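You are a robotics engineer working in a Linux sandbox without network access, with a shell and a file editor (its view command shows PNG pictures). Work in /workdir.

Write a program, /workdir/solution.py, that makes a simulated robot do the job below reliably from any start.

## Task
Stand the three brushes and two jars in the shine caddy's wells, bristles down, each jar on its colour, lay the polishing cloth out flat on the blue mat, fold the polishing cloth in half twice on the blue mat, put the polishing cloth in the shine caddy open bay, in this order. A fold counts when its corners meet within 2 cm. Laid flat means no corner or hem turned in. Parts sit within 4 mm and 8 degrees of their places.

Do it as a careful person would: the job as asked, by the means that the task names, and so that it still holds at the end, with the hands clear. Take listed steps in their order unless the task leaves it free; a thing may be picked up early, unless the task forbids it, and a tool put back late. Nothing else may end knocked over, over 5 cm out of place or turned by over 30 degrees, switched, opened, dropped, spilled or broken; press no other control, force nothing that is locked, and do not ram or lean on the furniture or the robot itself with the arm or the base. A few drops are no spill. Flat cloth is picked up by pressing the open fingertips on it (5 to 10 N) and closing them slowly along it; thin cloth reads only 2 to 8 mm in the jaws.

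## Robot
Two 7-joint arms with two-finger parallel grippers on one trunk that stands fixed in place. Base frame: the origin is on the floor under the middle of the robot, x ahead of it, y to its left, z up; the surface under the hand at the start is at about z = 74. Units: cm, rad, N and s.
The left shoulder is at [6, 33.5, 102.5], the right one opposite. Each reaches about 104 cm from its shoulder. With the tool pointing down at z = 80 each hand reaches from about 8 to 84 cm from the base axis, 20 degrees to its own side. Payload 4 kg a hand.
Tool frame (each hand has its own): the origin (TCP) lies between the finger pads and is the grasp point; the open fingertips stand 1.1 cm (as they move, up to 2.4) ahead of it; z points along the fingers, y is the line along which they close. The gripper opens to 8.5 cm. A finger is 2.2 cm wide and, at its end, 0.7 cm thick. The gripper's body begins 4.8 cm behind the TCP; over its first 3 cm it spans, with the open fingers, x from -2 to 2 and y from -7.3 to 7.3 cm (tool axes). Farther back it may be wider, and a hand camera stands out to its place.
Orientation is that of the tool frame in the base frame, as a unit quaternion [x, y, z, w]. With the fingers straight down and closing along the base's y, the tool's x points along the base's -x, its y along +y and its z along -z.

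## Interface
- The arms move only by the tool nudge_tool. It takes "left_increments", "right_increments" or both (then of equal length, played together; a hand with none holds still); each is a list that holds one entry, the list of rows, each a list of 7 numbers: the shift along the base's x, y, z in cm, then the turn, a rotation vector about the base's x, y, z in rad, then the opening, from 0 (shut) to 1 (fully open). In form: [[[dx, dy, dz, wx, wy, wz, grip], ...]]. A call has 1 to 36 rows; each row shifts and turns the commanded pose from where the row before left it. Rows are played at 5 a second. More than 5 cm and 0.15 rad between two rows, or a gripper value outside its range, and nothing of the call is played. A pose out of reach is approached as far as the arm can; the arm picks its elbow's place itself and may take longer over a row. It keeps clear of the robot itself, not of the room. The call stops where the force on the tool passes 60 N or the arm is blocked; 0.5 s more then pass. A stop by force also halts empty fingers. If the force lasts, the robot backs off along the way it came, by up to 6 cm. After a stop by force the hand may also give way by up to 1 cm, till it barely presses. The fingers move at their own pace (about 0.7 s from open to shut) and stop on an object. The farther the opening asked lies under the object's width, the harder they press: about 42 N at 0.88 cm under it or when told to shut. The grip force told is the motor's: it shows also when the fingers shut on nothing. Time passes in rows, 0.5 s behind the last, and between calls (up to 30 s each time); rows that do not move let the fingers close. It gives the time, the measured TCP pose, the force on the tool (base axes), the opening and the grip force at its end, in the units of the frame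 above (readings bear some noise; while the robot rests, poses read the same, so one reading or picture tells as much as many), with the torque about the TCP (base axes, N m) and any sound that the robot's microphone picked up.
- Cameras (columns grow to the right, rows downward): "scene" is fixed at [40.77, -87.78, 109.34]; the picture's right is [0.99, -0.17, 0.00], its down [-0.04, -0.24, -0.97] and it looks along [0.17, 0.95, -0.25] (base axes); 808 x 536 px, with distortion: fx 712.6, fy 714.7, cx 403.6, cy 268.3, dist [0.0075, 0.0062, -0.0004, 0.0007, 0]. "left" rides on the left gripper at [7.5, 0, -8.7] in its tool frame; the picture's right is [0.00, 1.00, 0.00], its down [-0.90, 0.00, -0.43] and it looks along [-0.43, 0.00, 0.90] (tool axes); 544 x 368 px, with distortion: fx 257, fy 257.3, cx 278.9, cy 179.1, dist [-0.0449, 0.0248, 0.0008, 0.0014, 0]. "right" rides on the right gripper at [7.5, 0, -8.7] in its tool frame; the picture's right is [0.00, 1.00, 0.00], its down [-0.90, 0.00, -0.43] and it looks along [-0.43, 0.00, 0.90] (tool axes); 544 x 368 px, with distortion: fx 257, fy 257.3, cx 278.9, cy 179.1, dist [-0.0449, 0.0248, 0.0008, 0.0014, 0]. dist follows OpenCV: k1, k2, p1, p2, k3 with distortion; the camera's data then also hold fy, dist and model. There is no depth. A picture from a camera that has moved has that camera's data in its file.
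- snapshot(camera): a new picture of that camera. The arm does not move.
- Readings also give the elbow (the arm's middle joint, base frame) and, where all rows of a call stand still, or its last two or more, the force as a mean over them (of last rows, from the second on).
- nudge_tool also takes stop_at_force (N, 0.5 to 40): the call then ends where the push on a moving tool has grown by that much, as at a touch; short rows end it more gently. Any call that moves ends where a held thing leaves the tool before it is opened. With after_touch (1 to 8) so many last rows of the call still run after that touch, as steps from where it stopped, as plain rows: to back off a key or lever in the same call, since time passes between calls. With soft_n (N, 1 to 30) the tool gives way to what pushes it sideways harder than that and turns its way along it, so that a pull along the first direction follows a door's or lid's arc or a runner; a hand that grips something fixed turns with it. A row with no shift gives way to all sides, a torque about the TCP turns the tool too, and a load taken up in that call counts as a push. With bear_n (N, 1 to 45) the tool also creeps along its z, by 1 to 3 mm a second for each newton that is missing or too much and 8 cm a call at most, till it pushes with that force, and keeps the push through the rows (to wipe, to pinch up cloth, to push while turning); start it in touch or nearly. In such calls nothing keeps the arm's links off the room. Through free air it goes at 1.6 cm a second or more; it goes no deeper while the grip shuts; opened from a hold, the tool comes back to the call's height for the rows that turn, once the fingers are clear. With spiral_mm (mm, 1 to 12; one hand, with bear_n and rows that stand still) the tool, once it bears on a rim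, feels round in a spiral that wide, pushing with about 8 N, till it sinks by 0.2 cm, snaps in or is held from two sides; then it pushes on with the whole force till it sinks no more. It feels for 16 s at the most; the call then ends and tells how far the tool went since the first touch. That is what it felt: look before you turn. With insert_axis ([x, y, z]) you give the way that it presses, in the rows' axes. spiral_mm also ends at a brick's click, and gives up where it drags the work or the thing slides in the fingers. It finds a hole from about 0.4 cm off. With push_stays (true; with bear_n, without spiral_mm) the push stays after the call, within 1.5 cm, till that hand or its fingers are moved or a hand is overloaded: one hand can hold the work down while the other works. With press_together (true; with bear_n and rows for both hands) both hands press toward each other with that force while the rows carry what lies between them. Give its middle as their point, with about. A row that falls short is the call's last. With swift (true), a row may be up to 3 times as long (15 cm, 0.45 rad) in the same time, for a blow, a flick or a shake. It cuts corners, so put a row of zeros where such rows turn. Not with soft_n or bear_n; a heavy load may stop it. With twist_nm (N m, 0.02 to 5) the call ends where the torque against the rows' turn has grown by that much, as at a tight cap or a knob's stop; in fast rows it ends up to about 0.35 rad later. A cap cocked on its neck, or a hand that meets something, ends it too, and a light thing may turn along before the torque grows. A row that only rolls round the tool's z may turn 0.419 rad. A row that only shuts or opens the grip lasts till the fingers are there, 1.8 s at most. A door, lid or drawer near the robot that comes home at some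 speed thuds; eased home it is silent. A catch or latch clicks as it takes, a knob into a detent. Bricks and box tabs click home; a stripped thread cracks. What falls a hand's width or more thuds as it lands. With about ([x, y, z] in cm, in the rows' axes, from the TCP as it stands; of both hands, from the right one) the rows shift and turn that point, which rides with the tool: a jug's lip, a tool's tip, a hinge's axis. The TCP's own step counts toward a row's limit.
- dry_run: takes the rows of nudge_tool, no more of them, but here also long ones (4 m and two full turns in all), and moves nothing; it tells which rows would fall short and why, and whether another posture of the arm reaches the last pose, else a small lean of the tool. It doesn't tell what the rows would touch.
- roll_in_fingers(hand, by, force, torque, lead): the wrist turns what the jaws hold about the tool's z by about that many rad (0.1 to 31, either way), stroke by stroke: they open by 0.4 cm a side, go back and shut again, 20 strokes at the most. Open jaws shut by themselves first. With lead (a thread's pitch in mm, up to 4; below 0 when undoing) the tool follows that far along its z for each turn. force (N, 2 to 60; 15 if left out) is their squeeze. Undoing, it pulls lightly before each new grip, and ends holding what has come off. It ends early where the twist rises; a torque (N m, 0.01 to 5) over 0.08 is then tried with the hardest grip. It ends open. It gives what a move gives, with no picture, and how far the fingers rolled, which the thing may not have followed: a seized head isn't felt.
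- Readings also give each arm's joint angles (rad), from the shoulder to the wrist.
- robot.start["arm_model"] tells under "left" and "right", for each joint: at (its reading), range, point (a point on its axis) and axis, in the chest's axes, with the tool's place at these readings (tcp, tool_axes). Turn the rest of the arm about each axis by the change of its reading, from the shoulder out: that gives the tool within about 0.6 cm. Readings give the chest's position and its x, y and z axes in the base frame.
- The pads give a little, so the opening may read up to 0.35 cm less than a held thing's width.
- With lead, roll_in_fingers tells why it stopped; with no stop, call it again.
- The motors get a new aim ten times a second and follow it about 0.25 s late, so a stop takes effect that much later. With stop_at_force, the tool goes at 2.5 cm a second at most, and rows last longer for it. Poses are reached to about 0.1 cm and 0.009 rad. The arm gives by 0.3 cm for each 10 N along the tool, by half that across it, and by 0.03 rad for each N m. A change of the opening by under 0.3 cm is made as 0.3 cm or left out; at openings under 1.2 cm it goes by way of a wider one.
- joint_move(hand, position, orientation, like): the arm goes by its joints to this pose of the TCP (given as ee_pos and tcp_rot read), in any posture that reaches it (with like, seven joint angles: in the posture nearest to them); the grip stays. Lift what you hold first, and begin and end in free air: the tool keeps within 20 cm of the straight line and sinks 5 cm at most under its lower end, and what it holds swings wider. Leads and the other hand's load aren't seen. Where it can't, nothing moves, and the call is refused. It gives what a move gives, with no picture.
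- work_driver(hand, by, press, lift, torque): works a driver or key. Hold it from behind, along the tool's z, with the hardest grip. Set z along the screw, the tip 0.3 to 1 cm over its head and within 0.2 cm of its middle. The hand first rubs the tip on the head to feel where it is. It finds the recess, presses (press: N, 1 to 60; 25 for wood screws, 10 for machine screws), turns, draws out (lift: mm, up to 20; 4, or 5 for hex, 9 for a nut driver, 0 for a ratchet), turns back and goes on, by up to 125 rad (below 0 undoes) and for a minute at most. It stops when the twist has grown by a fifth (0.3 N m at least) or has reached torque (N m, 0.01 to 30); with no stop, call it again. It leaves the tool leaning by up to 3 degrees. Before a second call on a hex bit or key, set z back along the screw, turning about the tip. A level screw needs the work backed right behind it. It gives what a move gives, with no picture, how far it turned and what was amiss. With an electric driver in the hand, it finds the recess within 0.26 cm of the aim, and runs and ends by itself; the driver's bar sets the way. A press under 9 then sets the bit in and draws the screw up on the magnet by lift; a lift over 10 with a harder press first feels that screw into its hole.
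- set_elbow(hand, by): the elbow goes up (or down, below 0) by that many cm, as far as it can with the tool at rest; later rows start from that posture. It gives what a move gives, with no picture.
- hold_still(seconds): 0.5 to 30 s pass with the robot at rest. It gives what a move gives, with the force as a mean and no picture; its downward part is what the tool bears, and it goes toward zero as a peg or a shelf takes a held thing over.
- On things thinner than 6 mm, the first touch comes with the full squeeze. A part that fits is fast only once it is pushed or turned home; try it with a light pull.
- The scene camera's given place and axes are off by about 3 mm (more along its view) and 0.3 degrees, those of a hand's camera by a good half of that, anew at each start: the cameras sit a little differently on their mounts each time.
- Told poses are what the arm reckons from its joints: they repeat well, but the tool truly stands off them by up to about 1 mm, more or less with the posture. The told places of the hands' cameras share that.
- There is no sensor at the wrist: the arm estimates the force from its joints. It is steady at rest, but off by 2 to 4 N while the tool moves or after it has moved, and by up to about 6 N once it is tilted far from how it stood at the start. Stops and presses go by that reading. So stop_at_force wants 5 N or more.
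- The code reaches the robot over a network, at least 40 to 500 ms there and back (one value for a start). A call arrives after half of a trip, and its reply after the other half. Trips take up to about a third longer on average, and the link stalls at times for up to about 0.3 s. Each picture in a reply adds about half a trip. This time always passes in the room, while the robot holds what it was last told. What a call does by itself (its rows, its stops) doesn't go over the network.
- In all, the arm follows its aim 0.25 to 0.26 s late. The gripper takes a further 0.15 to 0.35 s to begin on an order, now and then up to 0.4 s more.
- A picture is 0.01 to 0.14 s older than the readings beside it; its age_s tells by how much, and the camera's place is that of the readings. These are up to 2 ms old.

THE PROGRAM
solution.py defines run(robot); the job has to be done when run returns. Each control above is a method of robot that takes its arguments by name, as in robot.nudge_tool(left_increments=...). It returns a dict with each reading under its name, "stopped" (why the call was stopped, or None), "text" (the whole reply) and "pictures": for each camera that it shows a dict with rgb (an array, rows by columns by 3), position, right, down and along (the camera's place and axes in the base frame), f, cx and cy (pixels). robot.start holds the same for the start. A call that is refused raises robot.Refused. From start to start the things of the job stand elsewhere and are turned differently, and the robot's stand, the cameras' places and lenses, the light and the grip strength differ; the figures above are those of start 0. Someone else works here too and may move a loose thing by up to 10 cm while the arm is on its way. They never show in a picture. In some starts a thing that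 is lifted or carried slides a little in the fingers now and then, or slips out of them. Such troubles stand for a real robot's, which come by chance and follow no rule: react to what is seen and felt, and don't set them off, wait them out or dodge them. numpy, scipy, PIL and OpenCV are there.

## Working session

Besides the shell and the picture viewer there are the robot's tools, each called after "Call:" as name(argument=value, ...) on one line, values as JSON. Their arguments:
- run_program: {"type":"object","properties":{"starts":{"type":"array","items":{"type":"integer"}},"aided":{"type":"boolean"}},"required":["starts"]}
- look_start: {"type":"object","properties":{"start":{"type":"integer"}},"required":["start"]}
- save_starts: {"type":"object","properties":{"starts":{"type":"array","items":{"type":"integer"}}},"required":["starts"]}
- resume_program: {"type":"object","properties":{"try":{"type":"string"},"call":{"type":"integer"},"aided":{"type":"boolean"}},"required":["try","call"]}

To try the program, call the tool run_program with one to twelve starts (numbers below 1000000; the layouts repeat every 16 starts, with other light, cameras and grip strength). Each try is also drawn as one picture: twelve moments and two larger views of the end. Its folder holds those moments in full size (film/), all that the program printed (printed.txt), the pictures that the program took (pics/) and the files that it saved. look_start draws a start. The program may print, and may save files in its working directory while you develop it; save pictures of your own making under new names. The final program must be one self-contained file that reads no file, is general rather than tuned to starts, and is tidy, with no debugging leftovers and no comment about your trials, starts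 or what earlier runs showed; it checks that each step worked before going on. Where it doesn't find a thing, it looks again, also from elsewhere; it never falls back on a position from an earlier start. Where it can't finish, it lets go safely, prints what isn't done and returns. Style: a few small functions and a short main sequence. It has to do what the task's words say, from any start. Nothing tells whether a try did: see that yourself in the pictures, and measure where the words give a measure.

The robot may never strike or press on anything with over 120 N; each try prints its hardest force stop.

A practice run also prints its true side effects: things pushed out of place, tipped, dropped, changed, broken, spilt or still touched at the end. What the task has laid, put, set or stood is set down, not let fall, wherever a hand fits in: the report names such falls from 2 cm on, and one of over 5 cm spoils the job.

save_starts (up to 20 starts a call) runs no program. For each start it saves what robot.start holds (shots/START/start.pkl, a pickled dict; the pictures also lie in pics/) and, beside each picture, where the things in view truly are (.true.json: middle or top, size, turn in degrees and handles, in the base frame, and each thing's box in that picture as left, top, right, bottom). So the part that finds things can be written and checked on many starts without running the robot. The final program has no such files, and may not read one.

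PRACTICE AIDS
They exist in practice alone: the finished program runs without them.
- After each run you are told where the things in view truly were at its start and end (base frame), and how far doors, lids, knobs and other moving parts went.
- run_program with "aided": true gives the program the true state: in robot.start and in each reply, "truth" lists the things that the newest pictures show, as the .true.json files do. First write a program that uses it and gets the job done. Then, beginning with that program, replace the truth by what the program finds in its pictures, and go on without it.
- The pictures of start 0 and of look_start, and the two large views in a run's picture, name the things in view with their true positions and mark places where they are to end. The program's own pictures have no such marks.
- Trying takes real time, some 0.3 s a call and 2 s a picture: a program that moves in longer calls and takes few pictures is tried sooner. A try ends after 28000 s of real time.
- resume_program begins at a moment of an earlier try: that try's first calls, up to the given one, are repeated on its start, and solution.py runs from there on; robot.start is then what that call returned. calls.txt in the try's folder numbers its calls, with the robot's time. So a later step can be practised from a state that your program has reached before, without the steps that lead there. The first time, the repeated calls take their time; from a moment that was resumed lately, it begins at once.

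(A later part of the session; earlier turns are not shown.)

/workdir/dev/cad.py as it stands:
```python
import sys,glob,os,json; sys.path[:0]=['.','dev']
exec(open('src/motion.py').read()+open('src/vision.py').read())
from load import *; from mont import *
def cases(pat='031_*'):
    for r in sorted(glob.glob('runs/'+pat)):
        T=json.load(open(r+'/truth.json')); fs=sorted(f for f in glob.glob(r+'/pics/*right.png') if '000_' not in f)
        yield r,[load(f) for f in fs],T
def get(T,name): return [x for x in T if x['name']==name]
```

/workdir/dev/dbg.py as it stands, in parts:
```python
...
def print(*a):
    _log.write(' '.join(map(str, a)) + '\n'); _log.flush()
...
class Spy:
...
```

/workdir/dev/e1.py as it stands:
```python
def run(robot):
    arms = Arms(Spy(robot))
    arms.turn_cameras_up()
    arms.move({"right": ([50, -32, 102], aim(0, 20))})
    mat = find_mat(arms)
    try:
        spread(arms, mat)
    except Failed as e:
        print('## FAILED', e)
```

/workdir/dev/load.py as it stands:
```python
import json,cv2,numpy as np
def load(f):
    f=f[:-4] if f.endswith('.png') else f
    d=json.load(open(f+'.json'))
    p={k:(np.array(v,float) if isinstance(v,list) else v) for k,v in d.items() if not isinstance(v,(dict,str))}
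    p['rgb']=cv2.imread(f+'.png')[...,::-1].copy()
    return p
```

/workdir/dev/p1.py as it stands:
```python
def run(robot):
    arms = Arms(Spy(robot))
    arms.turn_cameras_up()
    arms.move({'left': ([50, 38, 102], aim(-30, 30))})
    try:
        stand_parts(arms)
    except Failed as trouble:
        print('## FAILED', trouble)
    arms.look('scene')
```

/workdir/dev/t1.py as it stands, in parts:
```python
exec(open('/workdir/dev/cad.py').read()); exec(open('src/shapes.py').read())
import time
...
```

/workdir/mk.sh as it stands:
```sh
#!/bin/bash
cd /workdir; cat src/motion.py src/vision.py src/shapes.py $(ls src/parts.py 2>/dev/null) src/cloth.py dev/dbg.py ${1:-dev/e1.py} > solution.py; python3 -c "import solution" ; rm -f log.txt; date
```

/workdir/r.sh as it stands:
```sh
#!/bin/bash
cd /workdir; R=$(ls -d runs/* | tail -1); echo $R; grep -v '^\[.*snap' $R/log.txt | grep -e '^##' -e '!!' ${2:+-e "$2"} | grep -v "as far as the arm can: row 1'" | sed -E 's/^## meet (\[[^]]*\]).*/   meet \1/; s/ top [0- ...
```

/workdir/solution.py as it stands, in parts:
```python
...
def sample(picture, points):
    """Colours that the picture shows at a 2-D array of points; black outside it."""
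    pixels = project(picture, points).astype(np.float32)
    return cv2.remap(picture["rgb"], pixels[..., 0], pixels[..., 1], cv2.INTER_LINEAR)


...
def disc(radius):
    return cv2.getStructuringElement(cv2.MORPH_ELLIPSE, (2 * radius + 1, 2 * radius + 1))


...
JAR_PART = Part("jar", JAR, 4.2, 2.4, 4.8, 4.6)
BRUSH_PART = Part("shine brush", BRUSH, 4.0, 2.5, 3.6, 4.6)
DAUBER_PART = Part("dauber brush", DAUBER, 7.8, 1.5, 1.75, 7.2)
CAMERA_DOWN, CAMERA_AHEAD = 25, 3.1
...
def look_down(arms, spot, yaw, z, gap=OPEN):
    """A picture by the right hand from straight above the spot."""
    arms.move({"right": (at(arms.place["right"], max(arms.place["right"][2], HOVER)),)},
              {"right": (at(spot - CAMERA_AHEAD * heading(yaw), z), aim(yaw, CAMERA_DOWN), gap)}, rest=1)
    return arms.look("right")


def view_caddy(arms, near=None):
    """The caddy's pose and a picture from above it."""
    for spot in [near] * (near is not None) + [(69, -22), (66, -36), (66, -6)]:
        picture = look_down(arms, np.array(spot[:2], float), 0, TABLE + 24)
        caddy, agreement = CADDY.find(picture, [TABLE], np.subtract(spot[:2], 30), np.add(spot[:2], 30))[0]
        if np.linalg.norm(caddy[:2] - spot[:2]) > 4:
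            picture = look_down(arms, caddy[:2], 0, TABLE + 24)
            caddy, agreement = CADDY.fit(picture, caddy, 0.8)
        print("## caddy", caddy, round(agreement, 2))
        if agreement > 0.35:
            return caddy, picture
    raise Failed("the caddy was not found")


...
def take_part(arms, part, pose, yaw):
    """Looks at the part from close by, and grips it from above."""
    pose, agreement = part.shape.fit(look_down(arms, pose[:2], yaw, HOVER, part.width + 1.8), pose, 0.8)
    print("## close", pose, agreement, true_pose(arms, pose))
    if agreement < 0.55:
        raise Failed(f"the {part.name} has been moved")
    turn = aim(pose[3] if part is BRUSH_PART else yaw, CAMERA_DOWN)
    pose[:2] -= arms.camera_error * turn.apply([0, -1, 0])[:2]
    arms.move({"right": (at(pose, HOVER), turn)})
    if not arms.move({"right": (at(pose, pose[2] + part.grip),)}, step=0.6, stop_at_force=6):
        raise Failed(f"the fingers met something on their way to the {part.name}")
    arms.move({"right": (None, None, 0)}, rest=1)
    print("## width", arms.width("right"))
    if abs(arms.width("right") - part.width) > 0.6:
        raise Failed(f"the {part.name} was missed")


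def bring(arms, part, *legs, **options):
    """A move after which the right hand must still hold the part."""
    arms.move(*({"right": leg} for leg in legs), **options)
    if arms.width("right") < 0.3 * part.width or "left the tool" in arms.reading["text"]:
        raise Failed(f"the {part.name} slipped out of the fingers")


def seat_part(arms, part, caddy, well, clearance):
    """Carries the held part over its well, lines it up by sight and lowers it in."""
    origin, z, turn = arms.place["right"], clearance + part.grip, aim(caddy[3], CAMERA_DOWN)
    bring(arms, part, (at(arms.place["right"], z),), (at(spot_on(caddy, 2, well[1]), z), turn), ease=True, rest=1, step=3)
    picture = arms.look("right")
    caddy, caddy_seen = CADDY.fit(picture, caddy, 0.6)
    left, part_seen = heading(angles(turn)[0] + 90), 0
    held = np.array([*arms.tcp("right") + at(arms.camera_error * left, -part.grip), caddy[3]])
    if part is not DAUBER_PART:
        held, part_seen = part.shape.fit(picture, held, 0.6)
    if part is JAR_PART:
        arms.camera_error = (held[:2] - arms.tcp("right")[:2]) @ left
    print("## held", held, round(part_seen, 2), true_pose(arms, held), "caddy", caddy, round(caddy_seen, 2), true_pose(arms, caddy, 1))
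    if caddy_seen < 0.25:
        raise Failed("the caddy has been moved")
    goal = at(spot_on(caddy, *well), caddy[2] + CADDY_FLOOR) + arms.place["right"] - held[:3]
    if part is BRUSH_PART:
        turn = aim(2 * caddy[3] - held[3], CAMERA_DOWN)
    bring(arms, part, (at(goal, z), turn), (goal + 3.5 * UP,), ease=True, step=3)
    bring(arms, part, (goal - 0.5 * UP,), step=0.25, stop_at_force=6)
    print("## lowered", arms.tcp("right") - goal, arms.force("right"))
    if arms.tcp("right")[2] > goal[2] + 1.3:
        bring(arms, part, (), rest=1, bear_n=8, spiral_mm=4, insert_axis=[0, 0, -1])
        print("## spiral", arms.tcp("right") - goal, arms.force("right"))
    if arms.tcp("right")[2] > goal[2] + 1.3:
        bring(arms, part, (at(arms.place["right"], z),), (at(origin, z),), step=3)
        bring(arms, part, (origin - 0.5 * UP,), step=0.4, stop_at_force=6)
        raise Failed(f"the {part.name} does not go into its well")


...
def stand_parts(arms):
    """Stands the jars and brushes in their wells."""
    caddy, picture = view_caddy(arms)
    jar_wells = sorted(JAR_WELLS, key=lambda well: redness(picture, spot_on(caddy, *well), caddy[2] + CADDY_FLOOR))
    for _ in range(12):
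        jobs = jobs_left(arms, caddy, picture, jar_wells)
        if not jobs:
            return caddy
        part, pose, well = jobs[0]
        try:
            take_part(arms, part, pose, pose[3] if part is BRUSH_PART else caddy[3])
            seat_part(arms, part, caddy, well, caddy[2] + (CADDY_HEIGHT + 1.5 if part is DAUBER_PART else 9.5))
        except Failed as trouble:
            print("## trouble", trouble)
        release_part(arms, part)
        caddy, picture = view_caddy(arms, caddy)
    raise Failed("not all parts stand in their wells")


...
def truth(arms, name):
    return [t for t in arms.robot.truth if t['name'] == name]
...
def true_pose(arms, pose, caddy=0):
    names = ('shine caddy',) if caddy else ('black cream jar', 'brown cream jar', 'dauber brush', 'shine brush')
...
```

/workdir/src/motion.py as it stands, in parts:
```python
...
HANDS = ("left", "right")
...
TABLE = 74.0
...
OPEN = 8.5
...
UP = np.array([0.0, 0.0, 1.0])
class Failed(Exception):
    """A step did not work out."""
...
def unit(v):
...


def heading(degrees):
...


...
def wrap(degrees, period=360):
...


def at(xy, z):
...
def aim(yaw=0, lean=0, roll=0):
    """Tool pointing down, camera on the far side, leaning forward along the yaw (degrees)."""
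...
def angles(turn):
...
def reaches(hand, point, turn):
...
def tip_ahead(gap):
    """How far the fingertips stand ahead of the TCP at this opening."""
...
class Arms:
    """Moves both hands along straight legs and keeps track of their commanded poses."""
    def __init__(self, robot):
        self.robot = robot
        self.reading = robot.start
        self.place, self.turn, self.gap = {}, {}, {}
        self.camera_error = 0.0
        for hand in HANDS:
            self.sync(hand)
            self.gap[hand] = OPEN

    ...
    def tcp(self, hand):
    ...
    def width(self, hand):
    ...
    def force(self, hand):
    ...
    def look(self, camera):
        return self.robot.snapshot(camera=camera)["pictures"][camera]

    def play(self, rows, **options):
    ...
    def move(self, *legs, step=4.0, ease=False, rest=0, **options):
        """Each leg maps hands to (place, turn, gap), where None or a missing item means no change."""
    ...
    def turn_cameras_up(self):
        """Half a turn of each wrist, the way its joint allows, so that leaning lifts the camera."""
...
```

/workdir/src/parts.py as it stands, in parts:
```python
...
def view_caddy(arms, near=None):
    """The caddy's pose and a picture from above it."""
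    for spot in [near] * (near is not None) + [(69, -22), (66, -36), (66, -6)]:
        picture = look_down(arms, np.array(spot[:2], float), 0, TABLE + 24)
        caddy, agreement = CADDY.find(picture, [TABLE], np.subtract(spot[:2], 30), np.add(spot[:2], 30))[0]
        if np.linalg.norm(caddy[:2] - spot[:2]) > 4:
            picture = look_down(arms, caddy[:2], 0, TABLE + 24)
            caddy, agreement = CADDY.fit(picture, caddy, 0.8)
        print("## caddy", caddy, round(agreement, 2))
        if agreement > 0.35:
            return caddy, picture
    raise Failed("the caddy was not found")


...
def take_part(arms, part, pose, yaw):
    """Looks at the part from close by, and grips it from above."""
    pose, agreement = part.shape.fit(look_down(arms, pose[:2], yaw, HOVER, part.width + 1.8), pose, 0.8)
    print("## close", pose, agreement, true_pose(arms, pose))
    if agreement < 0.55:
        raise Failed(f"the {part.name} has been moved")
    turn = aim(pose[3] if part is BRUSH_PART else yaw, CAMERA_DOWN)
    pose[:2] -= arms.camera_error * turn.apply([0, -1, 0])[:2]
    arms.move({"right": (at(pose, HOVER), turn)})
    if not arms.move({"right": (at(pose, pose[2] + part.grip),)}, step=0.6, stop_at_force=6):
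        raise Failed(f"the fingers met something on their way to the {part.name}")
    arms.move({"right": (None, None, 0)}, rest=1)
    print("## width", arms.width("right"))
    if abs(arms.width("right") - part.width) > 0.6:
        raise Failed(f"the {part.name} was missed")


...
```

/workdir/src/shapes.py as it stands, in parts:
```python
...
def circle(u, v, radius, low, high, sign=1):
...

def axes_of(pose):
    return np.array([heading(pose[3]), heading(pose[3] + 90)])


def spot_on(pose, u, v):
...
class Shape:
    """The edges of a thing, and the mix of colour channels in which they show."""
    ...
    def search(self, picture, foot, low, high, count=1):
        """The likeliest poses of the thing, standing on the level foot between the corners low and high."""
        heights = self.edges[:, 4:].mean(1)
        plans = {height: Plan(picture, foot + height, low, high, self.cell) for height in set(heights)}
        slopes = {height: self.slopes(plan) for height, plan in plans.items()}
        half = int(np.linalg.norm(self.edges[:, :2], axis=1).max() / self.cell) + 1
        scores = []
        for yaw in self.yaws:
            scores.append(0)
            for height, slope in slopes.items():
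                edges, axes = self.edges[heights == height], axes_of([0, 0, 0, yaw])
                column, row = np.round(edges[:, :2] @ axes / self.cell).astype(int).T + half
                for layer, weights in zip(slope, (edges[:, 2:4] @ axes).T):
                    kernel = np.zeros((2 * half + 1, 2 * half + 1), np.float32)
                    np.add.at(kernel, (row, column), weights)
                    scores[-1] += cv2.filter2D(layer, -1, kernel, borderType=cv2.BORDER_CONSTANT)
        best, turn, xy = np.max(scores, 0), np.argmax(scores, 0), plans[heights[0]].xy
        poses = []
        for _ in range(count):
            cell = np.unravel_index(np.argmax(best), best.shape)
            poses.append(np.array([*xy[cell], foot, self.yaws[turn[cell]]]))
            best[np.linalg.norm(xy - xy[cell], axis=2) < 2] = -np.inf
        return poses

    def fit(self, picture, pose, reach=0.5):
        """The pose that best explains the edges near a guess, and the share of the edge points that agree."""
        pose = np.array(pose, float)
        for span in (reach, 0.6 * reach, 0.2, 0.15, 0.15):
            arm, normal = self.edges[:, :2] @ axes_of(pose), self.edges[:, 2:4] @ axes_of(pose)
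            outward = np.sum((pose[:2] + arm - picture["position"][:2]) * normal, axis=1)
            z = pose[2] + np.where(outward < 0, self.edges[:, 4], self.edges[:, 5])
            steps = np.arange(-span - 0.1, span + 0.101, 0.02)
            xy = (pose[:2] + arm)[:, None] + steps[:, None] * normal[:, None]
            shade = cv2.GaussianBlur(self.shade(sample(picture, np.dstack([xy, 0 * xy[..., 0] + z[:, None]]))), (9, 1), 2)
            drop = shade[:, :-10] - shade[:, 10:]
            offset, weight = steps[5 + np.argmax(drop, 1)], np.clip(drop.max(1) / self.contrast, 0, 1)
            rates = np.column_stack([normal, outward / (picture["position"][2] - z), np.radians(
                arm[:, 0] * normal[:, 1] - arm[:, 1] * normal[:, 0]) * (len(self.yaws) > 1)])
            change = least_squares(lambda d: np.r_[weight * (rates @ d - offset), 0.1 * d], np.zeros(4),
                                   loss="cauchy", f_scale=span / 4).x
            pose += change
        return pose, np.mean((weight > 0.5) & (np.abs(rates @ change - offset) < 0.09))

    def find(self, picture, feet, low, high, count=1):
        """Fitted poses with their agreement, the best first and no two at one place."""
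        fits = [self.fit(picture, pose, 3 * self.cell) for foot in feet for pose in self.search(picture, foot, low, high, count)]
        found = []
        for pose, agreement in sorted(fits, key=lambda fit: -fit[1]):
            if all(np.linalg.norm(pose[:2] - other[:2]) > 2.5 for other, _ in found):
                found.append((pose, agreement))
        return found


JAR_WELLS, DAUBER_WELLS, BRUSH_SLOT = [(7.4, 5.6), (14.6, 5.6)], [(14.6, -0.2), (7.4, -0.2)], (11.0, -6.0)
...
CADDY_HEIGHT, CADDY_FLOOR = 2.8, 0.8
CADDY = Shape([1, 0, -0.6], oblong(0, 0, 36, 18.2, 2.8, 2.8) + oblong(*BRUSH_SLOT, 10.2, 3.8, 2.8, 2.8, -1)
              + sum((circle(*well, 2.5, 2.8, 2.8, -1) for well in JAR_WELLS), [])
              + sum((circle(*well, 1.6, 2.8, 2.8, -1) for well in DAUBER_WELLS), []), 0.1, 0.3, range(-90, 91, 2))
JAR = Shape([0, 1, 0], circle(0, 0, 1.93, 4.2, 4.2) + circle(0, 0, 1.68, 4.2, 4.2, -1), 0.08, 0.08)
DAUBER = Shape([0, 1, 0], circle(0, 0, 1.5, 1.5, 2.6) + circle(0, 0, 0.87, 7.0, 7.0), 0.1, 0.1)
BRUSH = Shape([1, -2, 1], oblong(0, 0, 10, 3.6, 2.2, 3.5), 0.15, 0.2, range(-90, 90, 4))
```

```bash
cd /workdir && cat > dev/t2.py <<'E'
exec(open('/workdir/dev/cad.py').read()); exec(open('src/shapes.py').read())
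np.set_printoptions(precision=2,suppress=True,linewidth=220)
data=[]
for r in sorted(glob.glob('runs/033*')):
    L=open(r+'/log.txt').read().split('\n'); fs=sorted(glob.glob(r+'/pics/*right.png'))[1:]
    k=-1; close=[]; over=[]; n=0
    for i,l in enumerate(L):
        if 'snap right' in l: k+=1
        if l.startswith('## close') and float(l.split(']')[1].split()[0])<0.85 and len(close)<2: close.append((fs[k],np.array(l.split('[')[1].split(']')[0].split(),float)))
        if l.startswith('## caddy'): over.append((fs[k],np.array(l.split('[')[1].split(']')[0].split(),float)))
    data.append((r,close,over))
for tint,con in (([0,1,0],0.1),([-1,2,0],0.12),([-2,3,0],0.15),([-3,3.5,0],0.15)):
    S=Shape(tint, circle(0, 0, 1.5, 1.5, 2.6) + circle(0, 0, 0.87, 7.0, 7.0), con, 0.1)
    print(tint)
    print(' close',np.array([S.fit(load(f),q,0.5)[1] for r,c,o in data for f,q in c]))
    for nm,idx in (('first',0),('last',-1)):
        out=[]
        for r,c,o in data:
            f,cad=o[idx]; p=load(f)
            F=S.find(p,[cad[2]+0.8],cad[:2]-[27,20],cad[:2]+[27,20],4)
            out.append(' '.join(f"{b:.2f}"+('*' if min(np.linalg.norm(q[:2]-spot_on(cad,*w)) for w in DAUBER_WELLS+[(0.8,4),(0.8,-4)])<0.5 else '') for q,b in F[:3]))
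        print(' ',nm,' | '.join(out))
E
python3 dev/t2.py
```

```text
[0, 1, 0]
 close [0.7  0.6  0.57 0.52 0.62 0.65 0.58 0.58 0.6  0.58 0.55 0.57 0.55 0.55 0.53 0.52]
  first 0.75* 0.65* 0.53 | 0.78* 0.77* 0.43 | 0.88* 0.85* 0.33 | 0.85* 0.78* 0.33 | 0.85* 0.83* 0.30 | 0.83* 0.82* 0.30 | 0.83* 0.78* 0.32 | 0.82* 0.80* 0.35
  last 0.85* 0.68* 0.37 | 0.68 0.60 0.37 | 0.77* 0.73* 0.38 | 0.75 0.62 0.38 | 0.63 0.43 0.38 | 0.70 0.38 0.28 | 0.85* 0.78* 0.42 | 0.75* 0.32 0.28
[-1, 2, 0]
 close [0.7  0.63 0.57 0.5  0.62 0.65 0.58 0.58 0.58 0.57 0.55 0.55 0.58 0.53 0.53 0.53]
  first 0.77* 0.63* 0.48 | 0.75* 0.73* 0.53 | 0.83* 0.82* 0.40 | 0.83* 0.77* 0.33 | 0.87* 0.83* 0.47 | 0.85* 0.78* 0.33 | 0.82* 0.75* 0.35 | 0.82* 0.82* 0.40
  last 0.80* 0.72* 0.40 | 0.68 0.63 0.48 | 0.78* 0.77* 0.40 | 0.73 0.58 0.33 | 0.62 0.47 0.37 | 0.70 0.42 0.30 | 0.83* 0.78* 0.32 | 0.78* 0.38 0.37
[-2, 3, 0]
 close [0.68 0.6  0.6  0.53 0.62 0.65 0.57 0.55 0.6  0.53 0.53 0.55 0.57 0.52 0.53 0.53]
  first 0.78* 0.65* 0.53 | 0.77* 0.77* 0.52 | 0.82* 0.82* 0.55 | 0.83* 0.75* 0.50 | 0.85* 0.78* 0.45 | 0.82* 0.78* 0.37 | 0.83* 0.77* 0.37 | 0.80* 0.73* 0.48
  last 0.83* 0.62* 0.50 | 0.67 0.53 0.50 | 0.80* 0.77* 0.40 | 0.73 0.63 0.37 | 0.68 0.50 0.37 | 0.65 0.37 0.35 | 0.85* 0.78* 0.28 | 0.75* 0.40 0.38
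[-3, 3.5, 0]
 close [0.67 0.57 0.62 0.52 0.63 0.6  0.53 0.53 0.58 0.5  0.53 0.53 0.6  0.53 0.55 0.52]
  first 0.75* 0.63* 0.55 | 0.75* 0.72* 0.55 | 0.82* 0.77* 0.58 | 0.78* 0.73* 0.48 | 0.87* 0.75* 0.53 | 0.80* 0.78* 0.37 | 0.82* 0.77* 0.40 | 0.73* 0.70* 0.42
  last 0.88* 0.58* 0.53 | 0.67 0.62 0.57 | 0.78* 0.68* 0.42 | 0.75 0.47 0.28 | 0.58 0.53 0.33 | 0.68 0.52 0.42 | 0.80* 0.73* 0.52 | 0.73* 0.55 0.43
```

```bash
cd /workdir && python3 - <<'E'
s=open('src/shapes.py').read()
s=s.replace('''def axes_of(pose):''','''def leaning(profile, tilt):
    """Edges, seen from above, of a round thing given as (height, radius) that leans along u; and its middle's height."""
    heights = np.linspace(profile[0][0], profile[-1][0], 60)
    rings = [[[*(np.interp(h, *np.transpose(profile)) * heading(a)), h - heights.mean()] for a in range(0, 360, 6)] for h in heights]
    points = Rotation.from_euler("y", tilt, degrees=True).apply(np.vstack(rings))
    middle, cells = -points[:, 2].min(), np.round(points[:, :2] / 0.05).astype(np.int32) + 120
    mask = np.zeros((240, 240), np.uint8)
    for ring in cells.reshape(60, -1, 2):
        cv2.fillConvexPoly(mask, ring, 1)
    mask = cv2.morphologyEx(mask, cv2.MORPH_CLOSE, disc(3))
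    rim = (cv2.findContours(mask, cv2.RETR_EXTERNAL, cv2.CHAIN_APPROX_NONE)[0][0][:, 0] - 120) * 0.05
    edges = []
    for spot, step in zip(rim[::6], (np.roll(rim, -4, 0) - np.roll(rim, 4, 0))[::6]):
        away = np.linalg.norm(points[:, :2] - spot, axis=1)
        near = points[away < away.min() + 0.04, 2] + middle
        edges.append([*spot, *unit([-step[1], step[0]]), near.min(), near.max()])
    return edges, middle


def axes_of(pose):''')
s=s.replace('''        heights = self.edges[:, 4:].mean(1)
''','''        heights = np.round(self.edges[:, 4:].sum(1) / self.cell / 10) * self.cell * 5
''')
s=s.replace('''    def fit(self, picture, pose, reach=0.5):''','''    def fit(self, picture, pose, reach=0.5, level=False):''')
s=s.replace('''outward / (picture["position"][2] - z), np.radians(''','''outward / (picture["position"][2] - z) * (not level), np.radians(''')
s=s.replace('''    def find(self, picture, feet, low, high, count=1):
        """Fitted poses with their agreement, the best first and no two at one place."""
        fits = [self.fit(picture, pose, 3 * self.cell) for foot in feet for pose in self.search(picture, foot, low, high, count)]''','''    def find(self, picture, feet, middle, count=1, half=(27, 20)):
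        """Fitted poses with their agreement, the best first and no two at one place."""
        low, high = np.subtract(middle[:2], half), np.add(middle[:2], half)
        fits = [self.fit(picture, pose, 3 * self.cell) for foot in feet for pose in self.search(picture, foot, low, high, count)]''')
s+='''

def tipped_shapes(tint, profile, tilts, contrast):
    """(shape, tilt, height of the middle) of a round thing at each of the tilts."""
    outlines = [leaning(profile, tilt) for tilt in tilts]
    return [(Shape(tint, edges, contrast, 0.2, range(-180, 180, 12) if tilt % 180 else (0,)), tilt, middle)
            for tilt, (edges, middle) in zip(tilts, outlines)]


TIPPED_JARS = tipped_shapes([0, 0, -1], [(0, 2.4), (4.2, 2.4)], (40, 90, 180), 0.3)
TIPPED_DAUBERS = tipped_shapes([0, 1, 0], [(1.45, 1.5), (2.7, 1.5), (3.3, 0.75), (6.4, 0.78), (7.1, 0.87), (7.6, 0.7), (7.8, 0.3)],
                               (25, 50, 75, 98), 0.1)
'''
open('src/shapes.py','w').write(s)
E
cat > src/parts.py <<'E'


# ---------------------------------------------------------------- standing the parts in the caddy

Part = namedtuple("Part", "name shape tipped height discs radius width grip sure")
JAR_PART = Part("jar", JAR, TIPPED_JARS, 4.2, [0], 2.4, 4.8, 4.6, 0.7)
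BRUSH_PART = Part("shine brush", BRUSH, [], 4.0, [-3.4, 0, 3.4], 2.0, 3.6, 4.6, 0.55)
DAUBER_PART = Part("dauber brush", DAUBER, TIPPED_DAUBERS, 7.8, [0], 1.5, 1.75, 7.2, 0.58)
GRIP_LEAN = 35
HOVER = TABLE + 12.5


def look_down(arms, spot, z, yaw=0, lean=25, gap=OPEN):
    """A picture by the right hand from straight above the spot."""
    turn = aim(yaw, lean)
    arms.move({"right": (at(arms.place["right"], max(arms.place["right"][2], HOVER)),)},
              {"right": (at(spot[:2] - turn.apply(CAMERA)[:2], z), turn, gap)}, rest=1)
    return arms.look("right")


def view_caddy(arms, near=None):
    """The caddy's pose and a picture from above it."""
    for spot in [near] * (near is not None) + list(np.array([(69.0, -22), (66, -36), (66, -6)])):
        picture = look_down(arms, spot, TABLE + 24)
        caddy, agreement = CADDY.find(picture, [TABLE], spot, half=(30, 30))[0]
        if np.linalg.norm(caddy[:2] - spot[:2]) > 4 and agreement > 0.3:
            picture = look_down(arms, caddy, TABLE + 24)
            caddy, agreement = CADDY.fit(picture, caddy, 0.8)
        print("## caddy", caddy, round(agreement, 2))
        if agreement > 0.35:
            return caddy, picture
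    raise Failed("the caddy was not found")


def views_around(arms, caddy, picture):
    """The picture in hand, then pictures from other places around the caddy."""
    yield picture
    for shift in ((6, 10), (6, -10), (-12, 8), (-12, -8)):
        yield look_down(arms, caddy[:2] + shift, TABLE + 24)


def redness(picture, spot, z):
    colours = sample(picture, [[at(spot[:2] + 1.3 * heading(a), z) for a in range(0, 360, 10)]])[0] + 4.0
    return np.percentile(colours[:, 0] / colours[:, 2], 70)


def place_of(caddy, well):
    """The pose of a part that stands in the well."""
    return np.array([*spot_on(caddy, *well), caddy[2] + CADDY_FLOOR, caddy[3]])


def apart(pose, others, distance):
    return all(np.linalg.norm(pose[:2] - other[:2]) > distance for other in others)


def upright_parts(picture, caddy, part, seated):
    """Poses of the parts of one kind that stand upright outside the wells given as seated."""
    found = part.shape.find(picture, caddy[2] + np.array([0.5, CADDY_HEIGHT]), caddy, 4)
    print("##  ", part.name, [(pose.round(1).tolist(), round(agreement, 2)) for pose, agreement in found[:3]])
    return [pose for pose, agreement in found
            if agreement > part.sure and apart(pose, [place_of(caddy, well) for well in seated], 2.0)]


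def is_seated(picture, caddy, part, well):
    pose, agreement = part.shape.fit(picture, place_of(caddy, well), 0.3, level=True)
    print("## seated?", part.name, pose - place_of(caddy, well), round(agreement, 2))
    return agreement > 0.75 * part.sure and np.linalg.norm(pose[:2] - spot_on(caddy, *well)) < 0.35


def grip_part(arms, part, place, turn, gap):
    """Comes down on the place with open fingers and shuts them."""
    place = place - arms.camera_error * turn.apply([0, -1, 0])
    arms.move({"right": (at(place, max(HOVER, place[2] + 3)), turn, gap)})
    if not arms.move({"right": (place,)}, step=0.6, stop_at_force=6) and arms.tcp("right")[2] > place[2] + 0.8:
        raise Failed(f"the fingers met something on their way to the {part.name}")
    arms.move({"right": (None, None, 0)}, rest=1)
    print("## width", arms.width("right"))
    if arms.width("right") < part.width - 0.7:
        raise Failed(f"the {part.name} was missed")


def take_part(arms, part, pose, yaw):
    """Looks at an upright part from close by and grips it."""
    gap = part.width + 1.8
    pose, agreement = part.shape.fit(look_down(arms, pose, HOVER, yaw, GRIP_LEAN, gap + 1), pose, 0.8)
    print("## close", pose, round(agreement, 2), true_pose(arms, pose))
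    if agreement < 0.7 * part.sure:
        raise Failed(f"the {part.name} has been moved")
    grip_part(arms, part, pose[:3] + part.grip * UP, aim(pose[3] if part is BRUSH_PART else yaw, GRIP_LEAN), gap)


def bring(arms, part, *legs, **options):
    """A move after which the right hand must still hold the part."""
    arms.move(*({"right": leg} for leg in legs), **options)
    if arms.width("right") < 0.3 * part.width or "left the tool" in arms.reading["text"]:
        raise Failed(f"the {part.name} slipped out of the fingers")


def carry_level(part, pose, caddy, well, others):
    """The lowest level for the part's foot at which it clears the caddy and the other parts on its way."""
    corner = spot_on(caddy, 1, well[1])
    way = np.vstack([np.linspace(pose[:2], corner, 20), np.linspace(corner, spot_on(caddy, *well), 10)])
    way = np.vstack([way + u * heading(caddy[3]) for u in part.discs])
    tops = [place[2] + other.height + 0.8 for other, place in others for u in other.discs
            if np.linalg.norm(way - spot_on(place, u, 0), axis=1).min() < part.radius + other.radius + 0.7]
    return max([caddy[2] + CADDY_HEIGHT + 1.4, pose[2] + 1.5] + tops)


def sight_well(arms, part, caddy, well, z):
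    """Holds the part short of its well; the poses of the caddy and of the part as one picture shows them."""
    for _ in range(3):
        bring(arms, part, (at(spot_on(caddy, 1, well[1]), z), aim(caddy[3], GRIP_LEAN)), ease=True, rest=1, step=3)
        picture = arms.look("right")
        seen, agreement = CADDY.fit(picture, caddy, 0.6)
        if agreement > 0.3:
            break
        caddy = CADDY.find(picture, [TABLE], caddy, half=(30, 30))[0][0]
    else:
        raise Failed("the wells are not in sight")
    left = heading(caddy[3] + 90)
    held, part_seen = np.array([*arms.tcp("right") + at(arms.camera_error * left, -part.grip), caddy[3]]), 0
    if part is not DAUBER_PART:
        held, part_seen = part.shape.fit(picture, held, 0.6)
    print("## held", held, round(part_seen, 2), true_pose(arms, held), "caddy", round(agreement, 2), true_pose(arms, seen, 1))
    return seen, held


def seat_part(arms, part, caddy, well, level):
    """Carries the held part over its well, lines it up by sight and lowers it in; True if it went in."""
    z = level + part.grip
    bring(arms, part, (at(arms.place["right"], z),), ease=True, step=1.5)
    caddy, held = sight_well(arms, part, caddy, well, z)
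    goal = place_of(caddy, well)[:3] + arms.place["right"] - held[:3]
    turn = aim(angles(arms.turn["right"])[0] + (caddy[3] - held[3]) * (part is BRUSH_PART), GRIP_LEAN)
    bring(arms, part, (at(goal, z), turn), (goal + 3.2 * UP,), ease=True, step=3)
    bring(arms, part, (goal - 0.5 * UP,), step=0.25, stop_at_force=6)
    print("## lowered", arms.tcp("right") - goal, arms.force("right"))
    if arms.tcp("right")[2] > goal[2] + 1.3:
        bring(arms, part, (), rest=1, bear_n=8, spiral_mm=4, insert_axis=[0, 0, -1])
        print("## spiral", arms.tcp("right") - goal, arms.force("right"))
    return arms.tcp("right")[2] < goal[2] + 1.3


def set_in_bay(arms, part, caddy, others, turn):
    """Lowers the held part on to the freest spot of the bay."""
    def room(spot):
        return min([9] + [np.linalg.norm(spot_on(caddy, *spot) - spot_on(pose, u, 0)) for other, pose in others for u in other.discs])
    spot = spot_on(caddy, *max([(u, v) for u in (-10.5, -7, -3.5) for v in (0, -3.5, 3.5)], key=room))
    bring(arms, part, (at(arms.place["right"], HOVER + 1),), (at(spot, HOVER + 1), turn), ease=True, step=3)
    bring(arms, part, (at(spot, caddy[2] + CADDY_FLOOR + 0.5),), step=0.4, stop_at_force=5)


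def release_part(arms):
    if arms.gap["right"] == 0:
        arms.move({"right": (None, None, min(arms.width("right") + 1.3, OPEN))}, rest=1)
    arms.move({"right": (at(arms.place["right"], max(arms.place["right"][2], HOVER)),)}, step=2)


def find_tipped(picture, caddy, part, middle, half, taken):
    """(agreement, pose, tilt, height of the middle) of what looks most like a part that has tipped over."""
    wells = [place_of(caddy, well) for well in JAR_WELLS]
    return max([(0, None, 0, 0)] + [(agreement, pose, tilt, height) for shape, tilt, height in part.tipped
                for pose, agreement in shape.find(picture, [caddy[2] + CADDY_FLOOR], middle, 4, half)
                if apart(pose, taken, 3) and apart(pose, wells, 1.5)], key=lambda found: found[0])


def stand_up(arms, part, caddy, pose, others):
    """Grips a tipped part across its axis, turns it upright as far as the arm allows and sets it in the bay."""
    agreement, pose, tilt, height = find_tipped(look_down(arms, pose, HOVER + 3), caddy, part, pose, (9, 9), [p for _, p in others])
    print("## tipped", agreement, pose, tilt, height, truth(arms, part.name))
    if agreement < 0.5:
        raise Failed(f"the {part.name} is not to be made out")
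    yaw = wrap(pose[3], 180)
    by = min(tilt, 98) * (1 if abs(wrap(pose[3])) <= 90 or part is JAR_PART and tilt >= 90 else -1)
    lean = np.clip(20 - by / 2, -22, 60)
    place = at(pose, max(pose[2] + height, caddy[2] + CADDY_FLOOR + 2.3))
    if not reaches("right", at(place, HOVER), aim(yaw, lean)):
        lean, by = GRIP_LEAN, 0
    grip_part(arms, part, place, aim(yaw, lean), part.width + 2.2)
    set_in_bay(arms, part, caddy, others, aim(0, lean + by))


def next_step(arms, caddy, picture, jobs, seated):
    """Seats the first part that stands ready, else stands one up that has tipped over."""
    todo = [(part, well) for part, well in jobs if well not in seated]
    for picture in views_around(arms, caddy, picture):
        loose = [(part, pose) for part in {part.name: part for part, _ in todo}.values()
                 for pose in upright_parts(picture, caddy, part, seated)]
        others = loose + [(part, place_of(caddy, well)) for part, well in jobs if well in seated]
        for part, well in todo:
            poses = [pose for kind, pose in loose if kind is part and (part is not JAR_PART or
                     (redness(picture, pose, pose[2] + part.height) > 1.3) == (well == jobs[-2][1]))]
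            if poses:
                pose = min(poses, key=lambda pose: pose[1])
                others = [other for other in others if other[1] is not pose]
                level = max(carry_level(part, pose, caddy, well, others), (caddy[2] + 7) * (len(loose) < len(todo)))
                take_part(arms, part, pose, caddy[3])
                if seat_part(arms, part, caddy, well, level):
                    return seated.append(well)
                return set_in_bay(arms, part, caddy, others, arms.turn["right"])
        for part, _ in todo:
            agreement, pose = find_tipped(picture, caddy, part, caddy, (27, 20), [pose for _, pose in others])[:2]
            if agreement > 0.55:
                return stand_up(arms, part, caddy, pose, others)
    raise Failed(f"the {todo[0][0].name} was not found")


def stand_parts(arms):
    """Stands the brushes and jars in their wells, in an order that leaves room for the fingers."""
    caddy, picture = view_caddy(arms)
    black, brown = sorted(JAR_WELLS, key=lambda well: redness(picture, place_of(caddy, well), caddy[2] + CADDY_FLOOR))
    jobs = [(DAUBER_PART, DAUBER_WELLS[0]), (BRUSH_PART, BRUSH_SLOT), (DAUBER_PART, DAUBER_WELLS[1]),
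            (JAR_PART, brown), (JAR_PART, black)]
    seated = []
    for _ in range(20):
        try:
            next_step(arms, caddy, picture, jobs, seated)
        except Failed as trouble:
            print("## trouble", trouble)
        release_part(arms)
        if len(seated) == len(jobs):
            picture = look_down(arms, spot_on(caddy, 9, 0), TABLE + 20)
            caddy = CADDY.fit(picture, caddy, 0.6)[0]
            seated = [well for part, well in jobs if is_seated(picture, caddy, part, well)]
            if len(seated) == len(jobs):
                return caddy
        caddy, picture = view_caddy(arms, caddy)
    raise Failed("not all parts stand in their wells")
E
sed -i 's/^UP = .*/&\nCAMERA = np.array([7.5, 0.0, -8.7])/' src/motion.py; ./mk.sh dev/p1.py; python3 - <<'E'
import solution as S, numpy as np
for sh,t,m in S.TIPPED_JARS+S.TIPPED_DAUBERS:
    e=sh.edges; print(t,round(m,2),len(e),e[:,:2].min(0),e[:,:2].max(0),'outward',np.mean(np.sum(e[:,:2]*e[:,2:4],1)>0).round(2))
E
```

```text
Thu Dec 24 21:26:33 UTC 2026
40 3.15 59 [-3.2 -2.4] [3.2 2.4] outward 1.0
90 2.4 60 [-2.1 -2.4] [2.1 2.4] outward 1.0
180 2.1 46 [-2.4 -2.4] [2.4 2.4] outward 1.0
25 3.51 38 [-2.7 -1.5] [1.9 1.5] outward 1.0
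50 3.19 50 [-3.4 -1.5] [2.7 1.5] outward 1.0
75 2.27 56 [-3.45 -1.5 ] [3.15 1.5 ] outward 0.91
98 1.21 56 [-3.35 -1.5 ] [3.2 1.5] outward 0.93
```

```bash
cd /workdir && python3 - <<'E'
s=open('src/motion.py').read()
s=s.replace('''        self.camera_error = 0.0
''','''        self.camera_shift = {hand: 0.0 for hand in HANDS}
''')
s=s.replace('''        return self.robot.snapshot(camera=camera)["pictures"][camera]
''','''        picture = dict(self.robot.snapshot(camera=camera)["pictures"][camera])
        picture["position"] = np.array(picture["position"]) + self.camera_shift.get(camera, 0) * np.array(picture["right"])
        return picture
''')
open('src/motion.py','w').write(s)
s=open('src/parts.py').read()
s=s.replace('''    place = place - arms.camera_error * turn.apply([0, -1, 0])
''','')
s=s.replace('''    left = heading(caddy[3] + 90)
    held, part_seen = np.array([*arms.tcp("right") + at(arms.camera_error * left, -part.grip), caddy[3]]), 0''','''    held, part_seen = np.array([*arms.tcp("right") - part.grip * UP, caddy[3]]), 0''')
s=s.replace('''def views_around(''','''def centre_camera(arms, caddy):
    """Corrects the right camera's sideways place so that it sees the jaws on either side of the TCP."""
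    picture, turn = look_down(arms, spot_on(caddy, 16, 0), TABLE + 20, caddy[3], gap=3), arms.turn["right"]
    across, edges = np.arange(0.7, 2.3, 0.01), []
    for side in (1, -1):
        grid = [[x, side * y, tip_ahead(3) - 0.1] for x in np.arange(-0.7, 0.8, 0.1) for y in across]
        shade = np.log(sample(picture, (arms.tcp("right") + turn.apply(grid)).reshape(15, -1, 3))[..., 0] + 12.0).mean(0)
        edges.append(side * across[5 + np.argmax(shade[:-10] - shade[10:])])
    print("## jaws", edges)
    arms.camera_shift["right"] -= np.mean(edges)


def views_around(''')
s=s.replace('''    caddy, picture = view_caddy(arms)
    black''','''    caddy, _ = view_caddy(arms)
    centre_camera(arms, caddy)
    caddy, picture = view_caddy(arms, caddy)
    black''')
open('src/parts.py','w').write(s)
E
./mk.sh dev/p1.py
cat > pl.sh <<'E'
#!/bin/bash
for r in /workdir/runs/$1*; do echo "== $(basename $r) $(grep -o 't=[0-9./]*' $r/log.txt | tail -1)"; grep -e '^## lowered' -e '^## spiral' -e '^## trouble' -e FAILED -e '!!' -e '^## tipped' -e '^## jaws' -e '^## seated' -e '^## drop' $r/log.txt | grep -v 'left the tool' | sed -E 's/ +/ /g; s/## lowered \[[^ ]* ?[^ ]* [^ ]* ([^]]*)\].*/L\1/; s/## seated\? (.).*\] /\1/; s/## //; s/(tipped.{110}).*/\1/; s/([0-9]\.[0-9][0-9])[0-9]+/\1/g' | cut -c1-150 | tr '\n' ';'; echo; done
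E
chmod +x pl.sh
```

```text
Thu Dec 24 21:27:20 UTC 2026
```

Call:
run_program(starts=[1,9], aided=true)

```text
start 1: the program ran to its end; ended at 149 s after 79 calls; force stops 0; side effects: none; picture: runs/034_start1/film.png
truly, at the start (base frame, cm): black cream jar middle [61.8, -17.3, 77.0], turned 4.0 degrees; brown cream jar middle [54.1, -17.8, 77.0], turned 4.0 degrees; dauber brush middle [68.4, -16.5, 78.8], turned -86.0 degrees; dauber brush middle [69.0, -24.5, 78.7], turned -86.0 degrees; shine brush middle [58.4, -25.2, 76.9], turned 4.0 degrees; polishing cloth middle [77.4, 1.1, 76.0], its own corners [[69.3, 7.5, 74.2], [68.4, -2.7, 74.2], [84.4, -0.3, 74.3], [81.9, 13.1, 74.5]], 34% lying open; blue mat top [70.8, 3.0, 74.1], turned -90.0 degrees; shine caddy open bay top [61.3, -21.0, 74.9], turned 4.0 degrees; navy cream jar middle [57.3, 26.3, 76.1], turned -90.0 degrees; suede brush middle [68.3, 26.3, 76.0], turned -2.0 degrees; thumb nut middle [55.8, -41.2, 74.7], turned -90.0 degrees; thumb nut middle [62.0, -41.2, 74.7], turned -90.0 degrees; shine caddy middle [67.9, -20.5, 75.5], turned 4.0 degrees; spacer middle [55.8, -46.8, 75.7], turned -90.0 degrees; brown carton right bottom flap middle [58.3, 40.5, 74.5], turned to -0.0 degrees (shut 90.0, open 0.0); spacer middle [62.0, -46.8, 75.7], turned -90.0 degrees
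truly, at the end (base frame, cm): black cream jar middle [74.8, -14.4, 77.1], turned 4.0 degrees; brown cream jar middle [82.1, -13.9, 77.1], turned 4.0 degrees; dauber brush middle [75.4, -20.2, 78.8], turned -85.0 degrees; dauber brush middle [82.6, -19.8, 78.8], turned -86.0 degrees; shine brush middle [79.3, -25.8, 76.8], turned 4.0 degrees; polishing cloth middle [77.4, 1.1, 76.0], its own corners [[69.3, 7.5, 74.2], [68.4, -2.7, 74.2], [84.4, -0.3, 74.3], [81.9, 13.1, 74.5]], 34% lying open; blue mat top [70.8, 3.0, 74.1], turned -90.0 degrees; shine caddy open bay top [61.3, -21.0, 74.9], turned 4.0 degrees; shine caddy middle [67.9, -20.5, 75.5], turned 4.0 degrees; shiny stud middle [95.3, -17.0, 76.7], turned -90.0 degrees; brown carton back bottom flap middle [57.9, 44.0, 75.2], turned to 0.0 degrees (shut 90.0, open 0.0); thumb nut middle [74.4, -41.2, 74.7], turned -90.0 degrees; brown carton right bottom flap middle [58.3, 40.5, 74.5], turned to -0.0 degrees (shut 90.0, open 0.0); thumb nut middle [68.2, -41.2, 74.7], turned -90.0 degrees; navy cream jar middle [57.3, 26.3, 76.1], turned -90.0 degrees; thumb nut middle [62.0, -41.2, 74.7], turned -90.0 degrees
truly, parts that move: brown carton right bottom flap turns from 90 (shut) to 0 (open) degrees: -0 at the start, -0 to -0 on the way, -0 at the end; brown carton back bottom flap turns from 90 (shut) to 0 (open) degrees: 0 at the start, 0 to 0 on the way, 0 at the end; brown carton back wall turns from 90 (shut) to 0 (open) degrees: 178 at the start, 178 to 178 on the way, 178 at the end; brown carton right wall turns from 90 (shut) to 0 (open) degrees: 2 at the start, 2 to 2 on the way, 2 at the end

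start 9: the program ran to its end; ended at 160 s after 89 calls; force stops 0; side effects: none; picture: runs/034_start9/film.png
truly, at the start (base frame, cm): black cream jar middle [66.8, -18.6, 77.0], turned -15.0 degrees; brown cream jar middle [59.3, -16.6, 77.0], turned -15.0 degrees; dauber brush middle [73.3, -20.0, 78.8], turned -105.0 degrees; dauber brush middle [71.3, -27.7, 78.7], turned -105.0 degrees; shine brush middle [61.0, -25.0, 76.9], turned -15.0 degrees; polishing cloth middle [73.9, 4.0, 76.1], its own corners [[68.5, 11.6, 74.2], [65.8, 1.8, 74.2], [81.5, 3.1, 74.2], [76.9, 14.6, 74.2]], 28% lying open; blue mat top [70.8, 3.0, 74.1], turned -90.0 degrees; shine caddy open bay top [65.1, -22.0, 74.9], turned -15.0 degrees; navy cream jar middle [57.3, 26.3, 76.1], turned -90.0 degrees; suede brush middle [68.3, 26.3, 76.0], turned -2.0 degrees; thumb nut middle [55.8, -41.2, 74.7], turned -90.0 degrees; thumb nut middle [62.0, -41.2, 74.7], turned -90.0 degrees; spacer middle [55.8, -46.8, 75.7], turned -90.0 degrees; spacer middle [62.0, -46.8, 75.7], turned -90.0 degrees; brown carton right bottom flap middle [58.3, 40.5, 74.5], turned to -0.0 degrees (shut 90.0, open 0.0); thumb nut middle [68.2, -41.2, 74.7], turned -90.0 degrees
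truly, at the end (base frame, cm): black cream jar middle [80.2, -20.0, 77.0], turned -15.0 degrees; brown cream jar middle [87.2, -21.8, 77.0], turned -15.0 degrees; dauber brush middle [78.6, -25.6, 78.8], turned -102.0 degrees; dauber brush middle [85.6, -27.5, 78.7], turned -102.0 degrees; shine brush middle [80.6, -32.1, 76.8], turned -15.0 degrees; polishing cloth middle [73.9, 4.0, 76.1], its own corners [[68.5, 11.6, 74.2], [65.8, 1.8, 74.2], [81.5, 3.1, 74.2], [76.9, 14.6, 74.2]], 28% lying open; blue mat top [70.8, 3.0, 74.1], turned -90.0 degrees; shine caddy open bay top [65.1, -22.0, 74.9], turned -15.0 degrees; shine caddy middle [71.5, -23.6, 75.5], turned -15.0 degrees; thumb nut middle [74.4, -41.2, 74.7], turned -90.0 degrees; thumb nut middle [68.2, -41.2, 74.7], turned -90.0 degrees; shiny stud middle [95.3, -17.0, 76.7], turned -90.0 degrees; spacer middle [74.4, -46.8, 75.7], turned -90.0 degrees; brown carton back bottom flap middle [57.9, 44.0, 75.2], turned to 0.0 degrees (shut 90.0, open 0.0); thumb nut middle [62.0, -41.2, 74.7], turned -90.0 degrees; brown carton right bottom flap middle [58.3, 40.5, 74.5], turned to -0.0 degrees (shut 90.0, open 0.0)
truly, parts that move: brown carton right bottom flap turns from 90 (shut) to 0 (open) degrees: -0 at the start, -0 to -0 on the way, -0 at the end; brown carton back bottom flap turns from 90 (shut) to 0 (open) degrees: 0 at the start, 0 to 0 on the way, 0 at the end; brown carton back wall turns from 90 (shut) to 0 (open) degrees: 178 at the start, 178 to 178 on the way, 178 at the end; brown carton right wall turns from 90 (shut) to 0 (open) degrees: 2 at the start, 2 to 2 on the way, 2 at the end
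```

```bash
cd /workdir && ./pl.sh 034; grep -h '^## held' runs/034*/log.txt | sed -E 's/ +/ /g; s/## held \[[^]]*\]//; s/yaw [-0-9.]+ //g'
```

```text
== 034_start1 t=148.1/162
jaws [1.65, -1.34];L-0.09;L-0.04;L[-0.8 0.4 1.5;L-0.01;L-0. ;d0.83;s0.84;d0.67;j1.0;j1.0;
== 034_start9 t=159.2/176
jaws [1.83, -1.19];L0.04;L-0.24;L-0.14;trouble the jar slipped out of the fingers;L0.09;L-0. ;d0.8;s0.89;d0.72;j1.0;j1.0;
 0 err [ 0.04 -0.03 0.08] tilt 0 caddy 0.55 err [0.03 0.03 0.18] tilt 1
 0.81 err [ 0.07 -0.02 0.07] tilt 1 caddy 0.53 err [-0.02 0.02 0.24] tilt 1
 0 err [-0.09 0.01 0.12] tilt 0 caddy 0.49 err [-0.02 0.06 0.16] tilt 1
 1.0 err [-0.06 0. 0.1 ] tilt 1 caddy 0.48 err [-0.1 0.07 0.18] tilt 1
 1.0 err [-0.07 -0.04 0.13] tilt 1 caddy 0.44 err [-0.15 0.05 0.22] tilt 1
 0 err [-0.03 -0.02 0.06] tilt 1 caddy 0.67 err [ 0.05 -0.04 0.04] tilt 0
 0.91 err [ 0.06 -0.01 -0.19] tilt 0 caddy 0.61 err [-0.01 -0.02 0.07] tilt 0
 0 err [ 0.02 -0.01 -0.09] tilt 1 caddy 0.51 err [ 0.05 -0.03 -0. ] tilt 0
 1.0 err [-0.05 -0.06 0.01] tilt 0 caddy 0.43 err [ 0.09 -0.03 -0.04] tilt 0
 1.0 err [-0.08 0.01 0.08] tilt 0 caddy 0.41 err [-0.07 0.01 0.12] tilt 0
```

```bash
cd /workdir && cat > dev/p3.py <<'E'
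_play = Arms.play
_state = {'on': False}
def play(self, rows, **options):
    own = rows.get('right', [])
    if _state['on'] and self.gap['right'] == 0 and own and not options and np.abs(np.array(own)[:, :2]).sum() > 3 and _rng.random() < 0.35:
        k = _rng.integers(0, len(own) - 1); w = self.width('right')
        rows = {'right': [[*r[:6], r[6] if i < k else (w + 1.5) / OPEN] for i, r in enumerate(own[:k + 4])]}
        _play(self, rows); self.robot.hold_still(seconds=1); self.look('right')
        print('## drop', round(w, 1), [(t['name'][:5], t['tilt'], t['centre']) for t in self.robot.truth if t['name'] in ('black cream jar', 'brown cream jar', 'dauber brush', 'shine brush') and t['tilt'] > 3])
        raise Failed('dropped')
    return _play(self, rows, **options)
Arms.play = play
_seat = seat_part
def seat_part(*a):
    _state['on'] = True
    try: return _seat(*a)
    finally: _state['on'] = False
def run(robot):
    global _rng
    _rng = np.random.default_rng(int(robot.start['left_ee_pos'][1] * 1000) % 9999 + 1)
    arms = Arms(Spy(robot))
    arms.turn_cameras_up()
    arms.move({'left': ([50, 38, 102], aim(-30, 30))})
    try:
        stand_parts(arms)
    except Failed as trouble:
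        print('## FAILED', trouble)
    arms.look('scene')
E
./mk.sh dev/p3.py
```

```text
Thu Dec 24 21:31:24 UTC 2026
```

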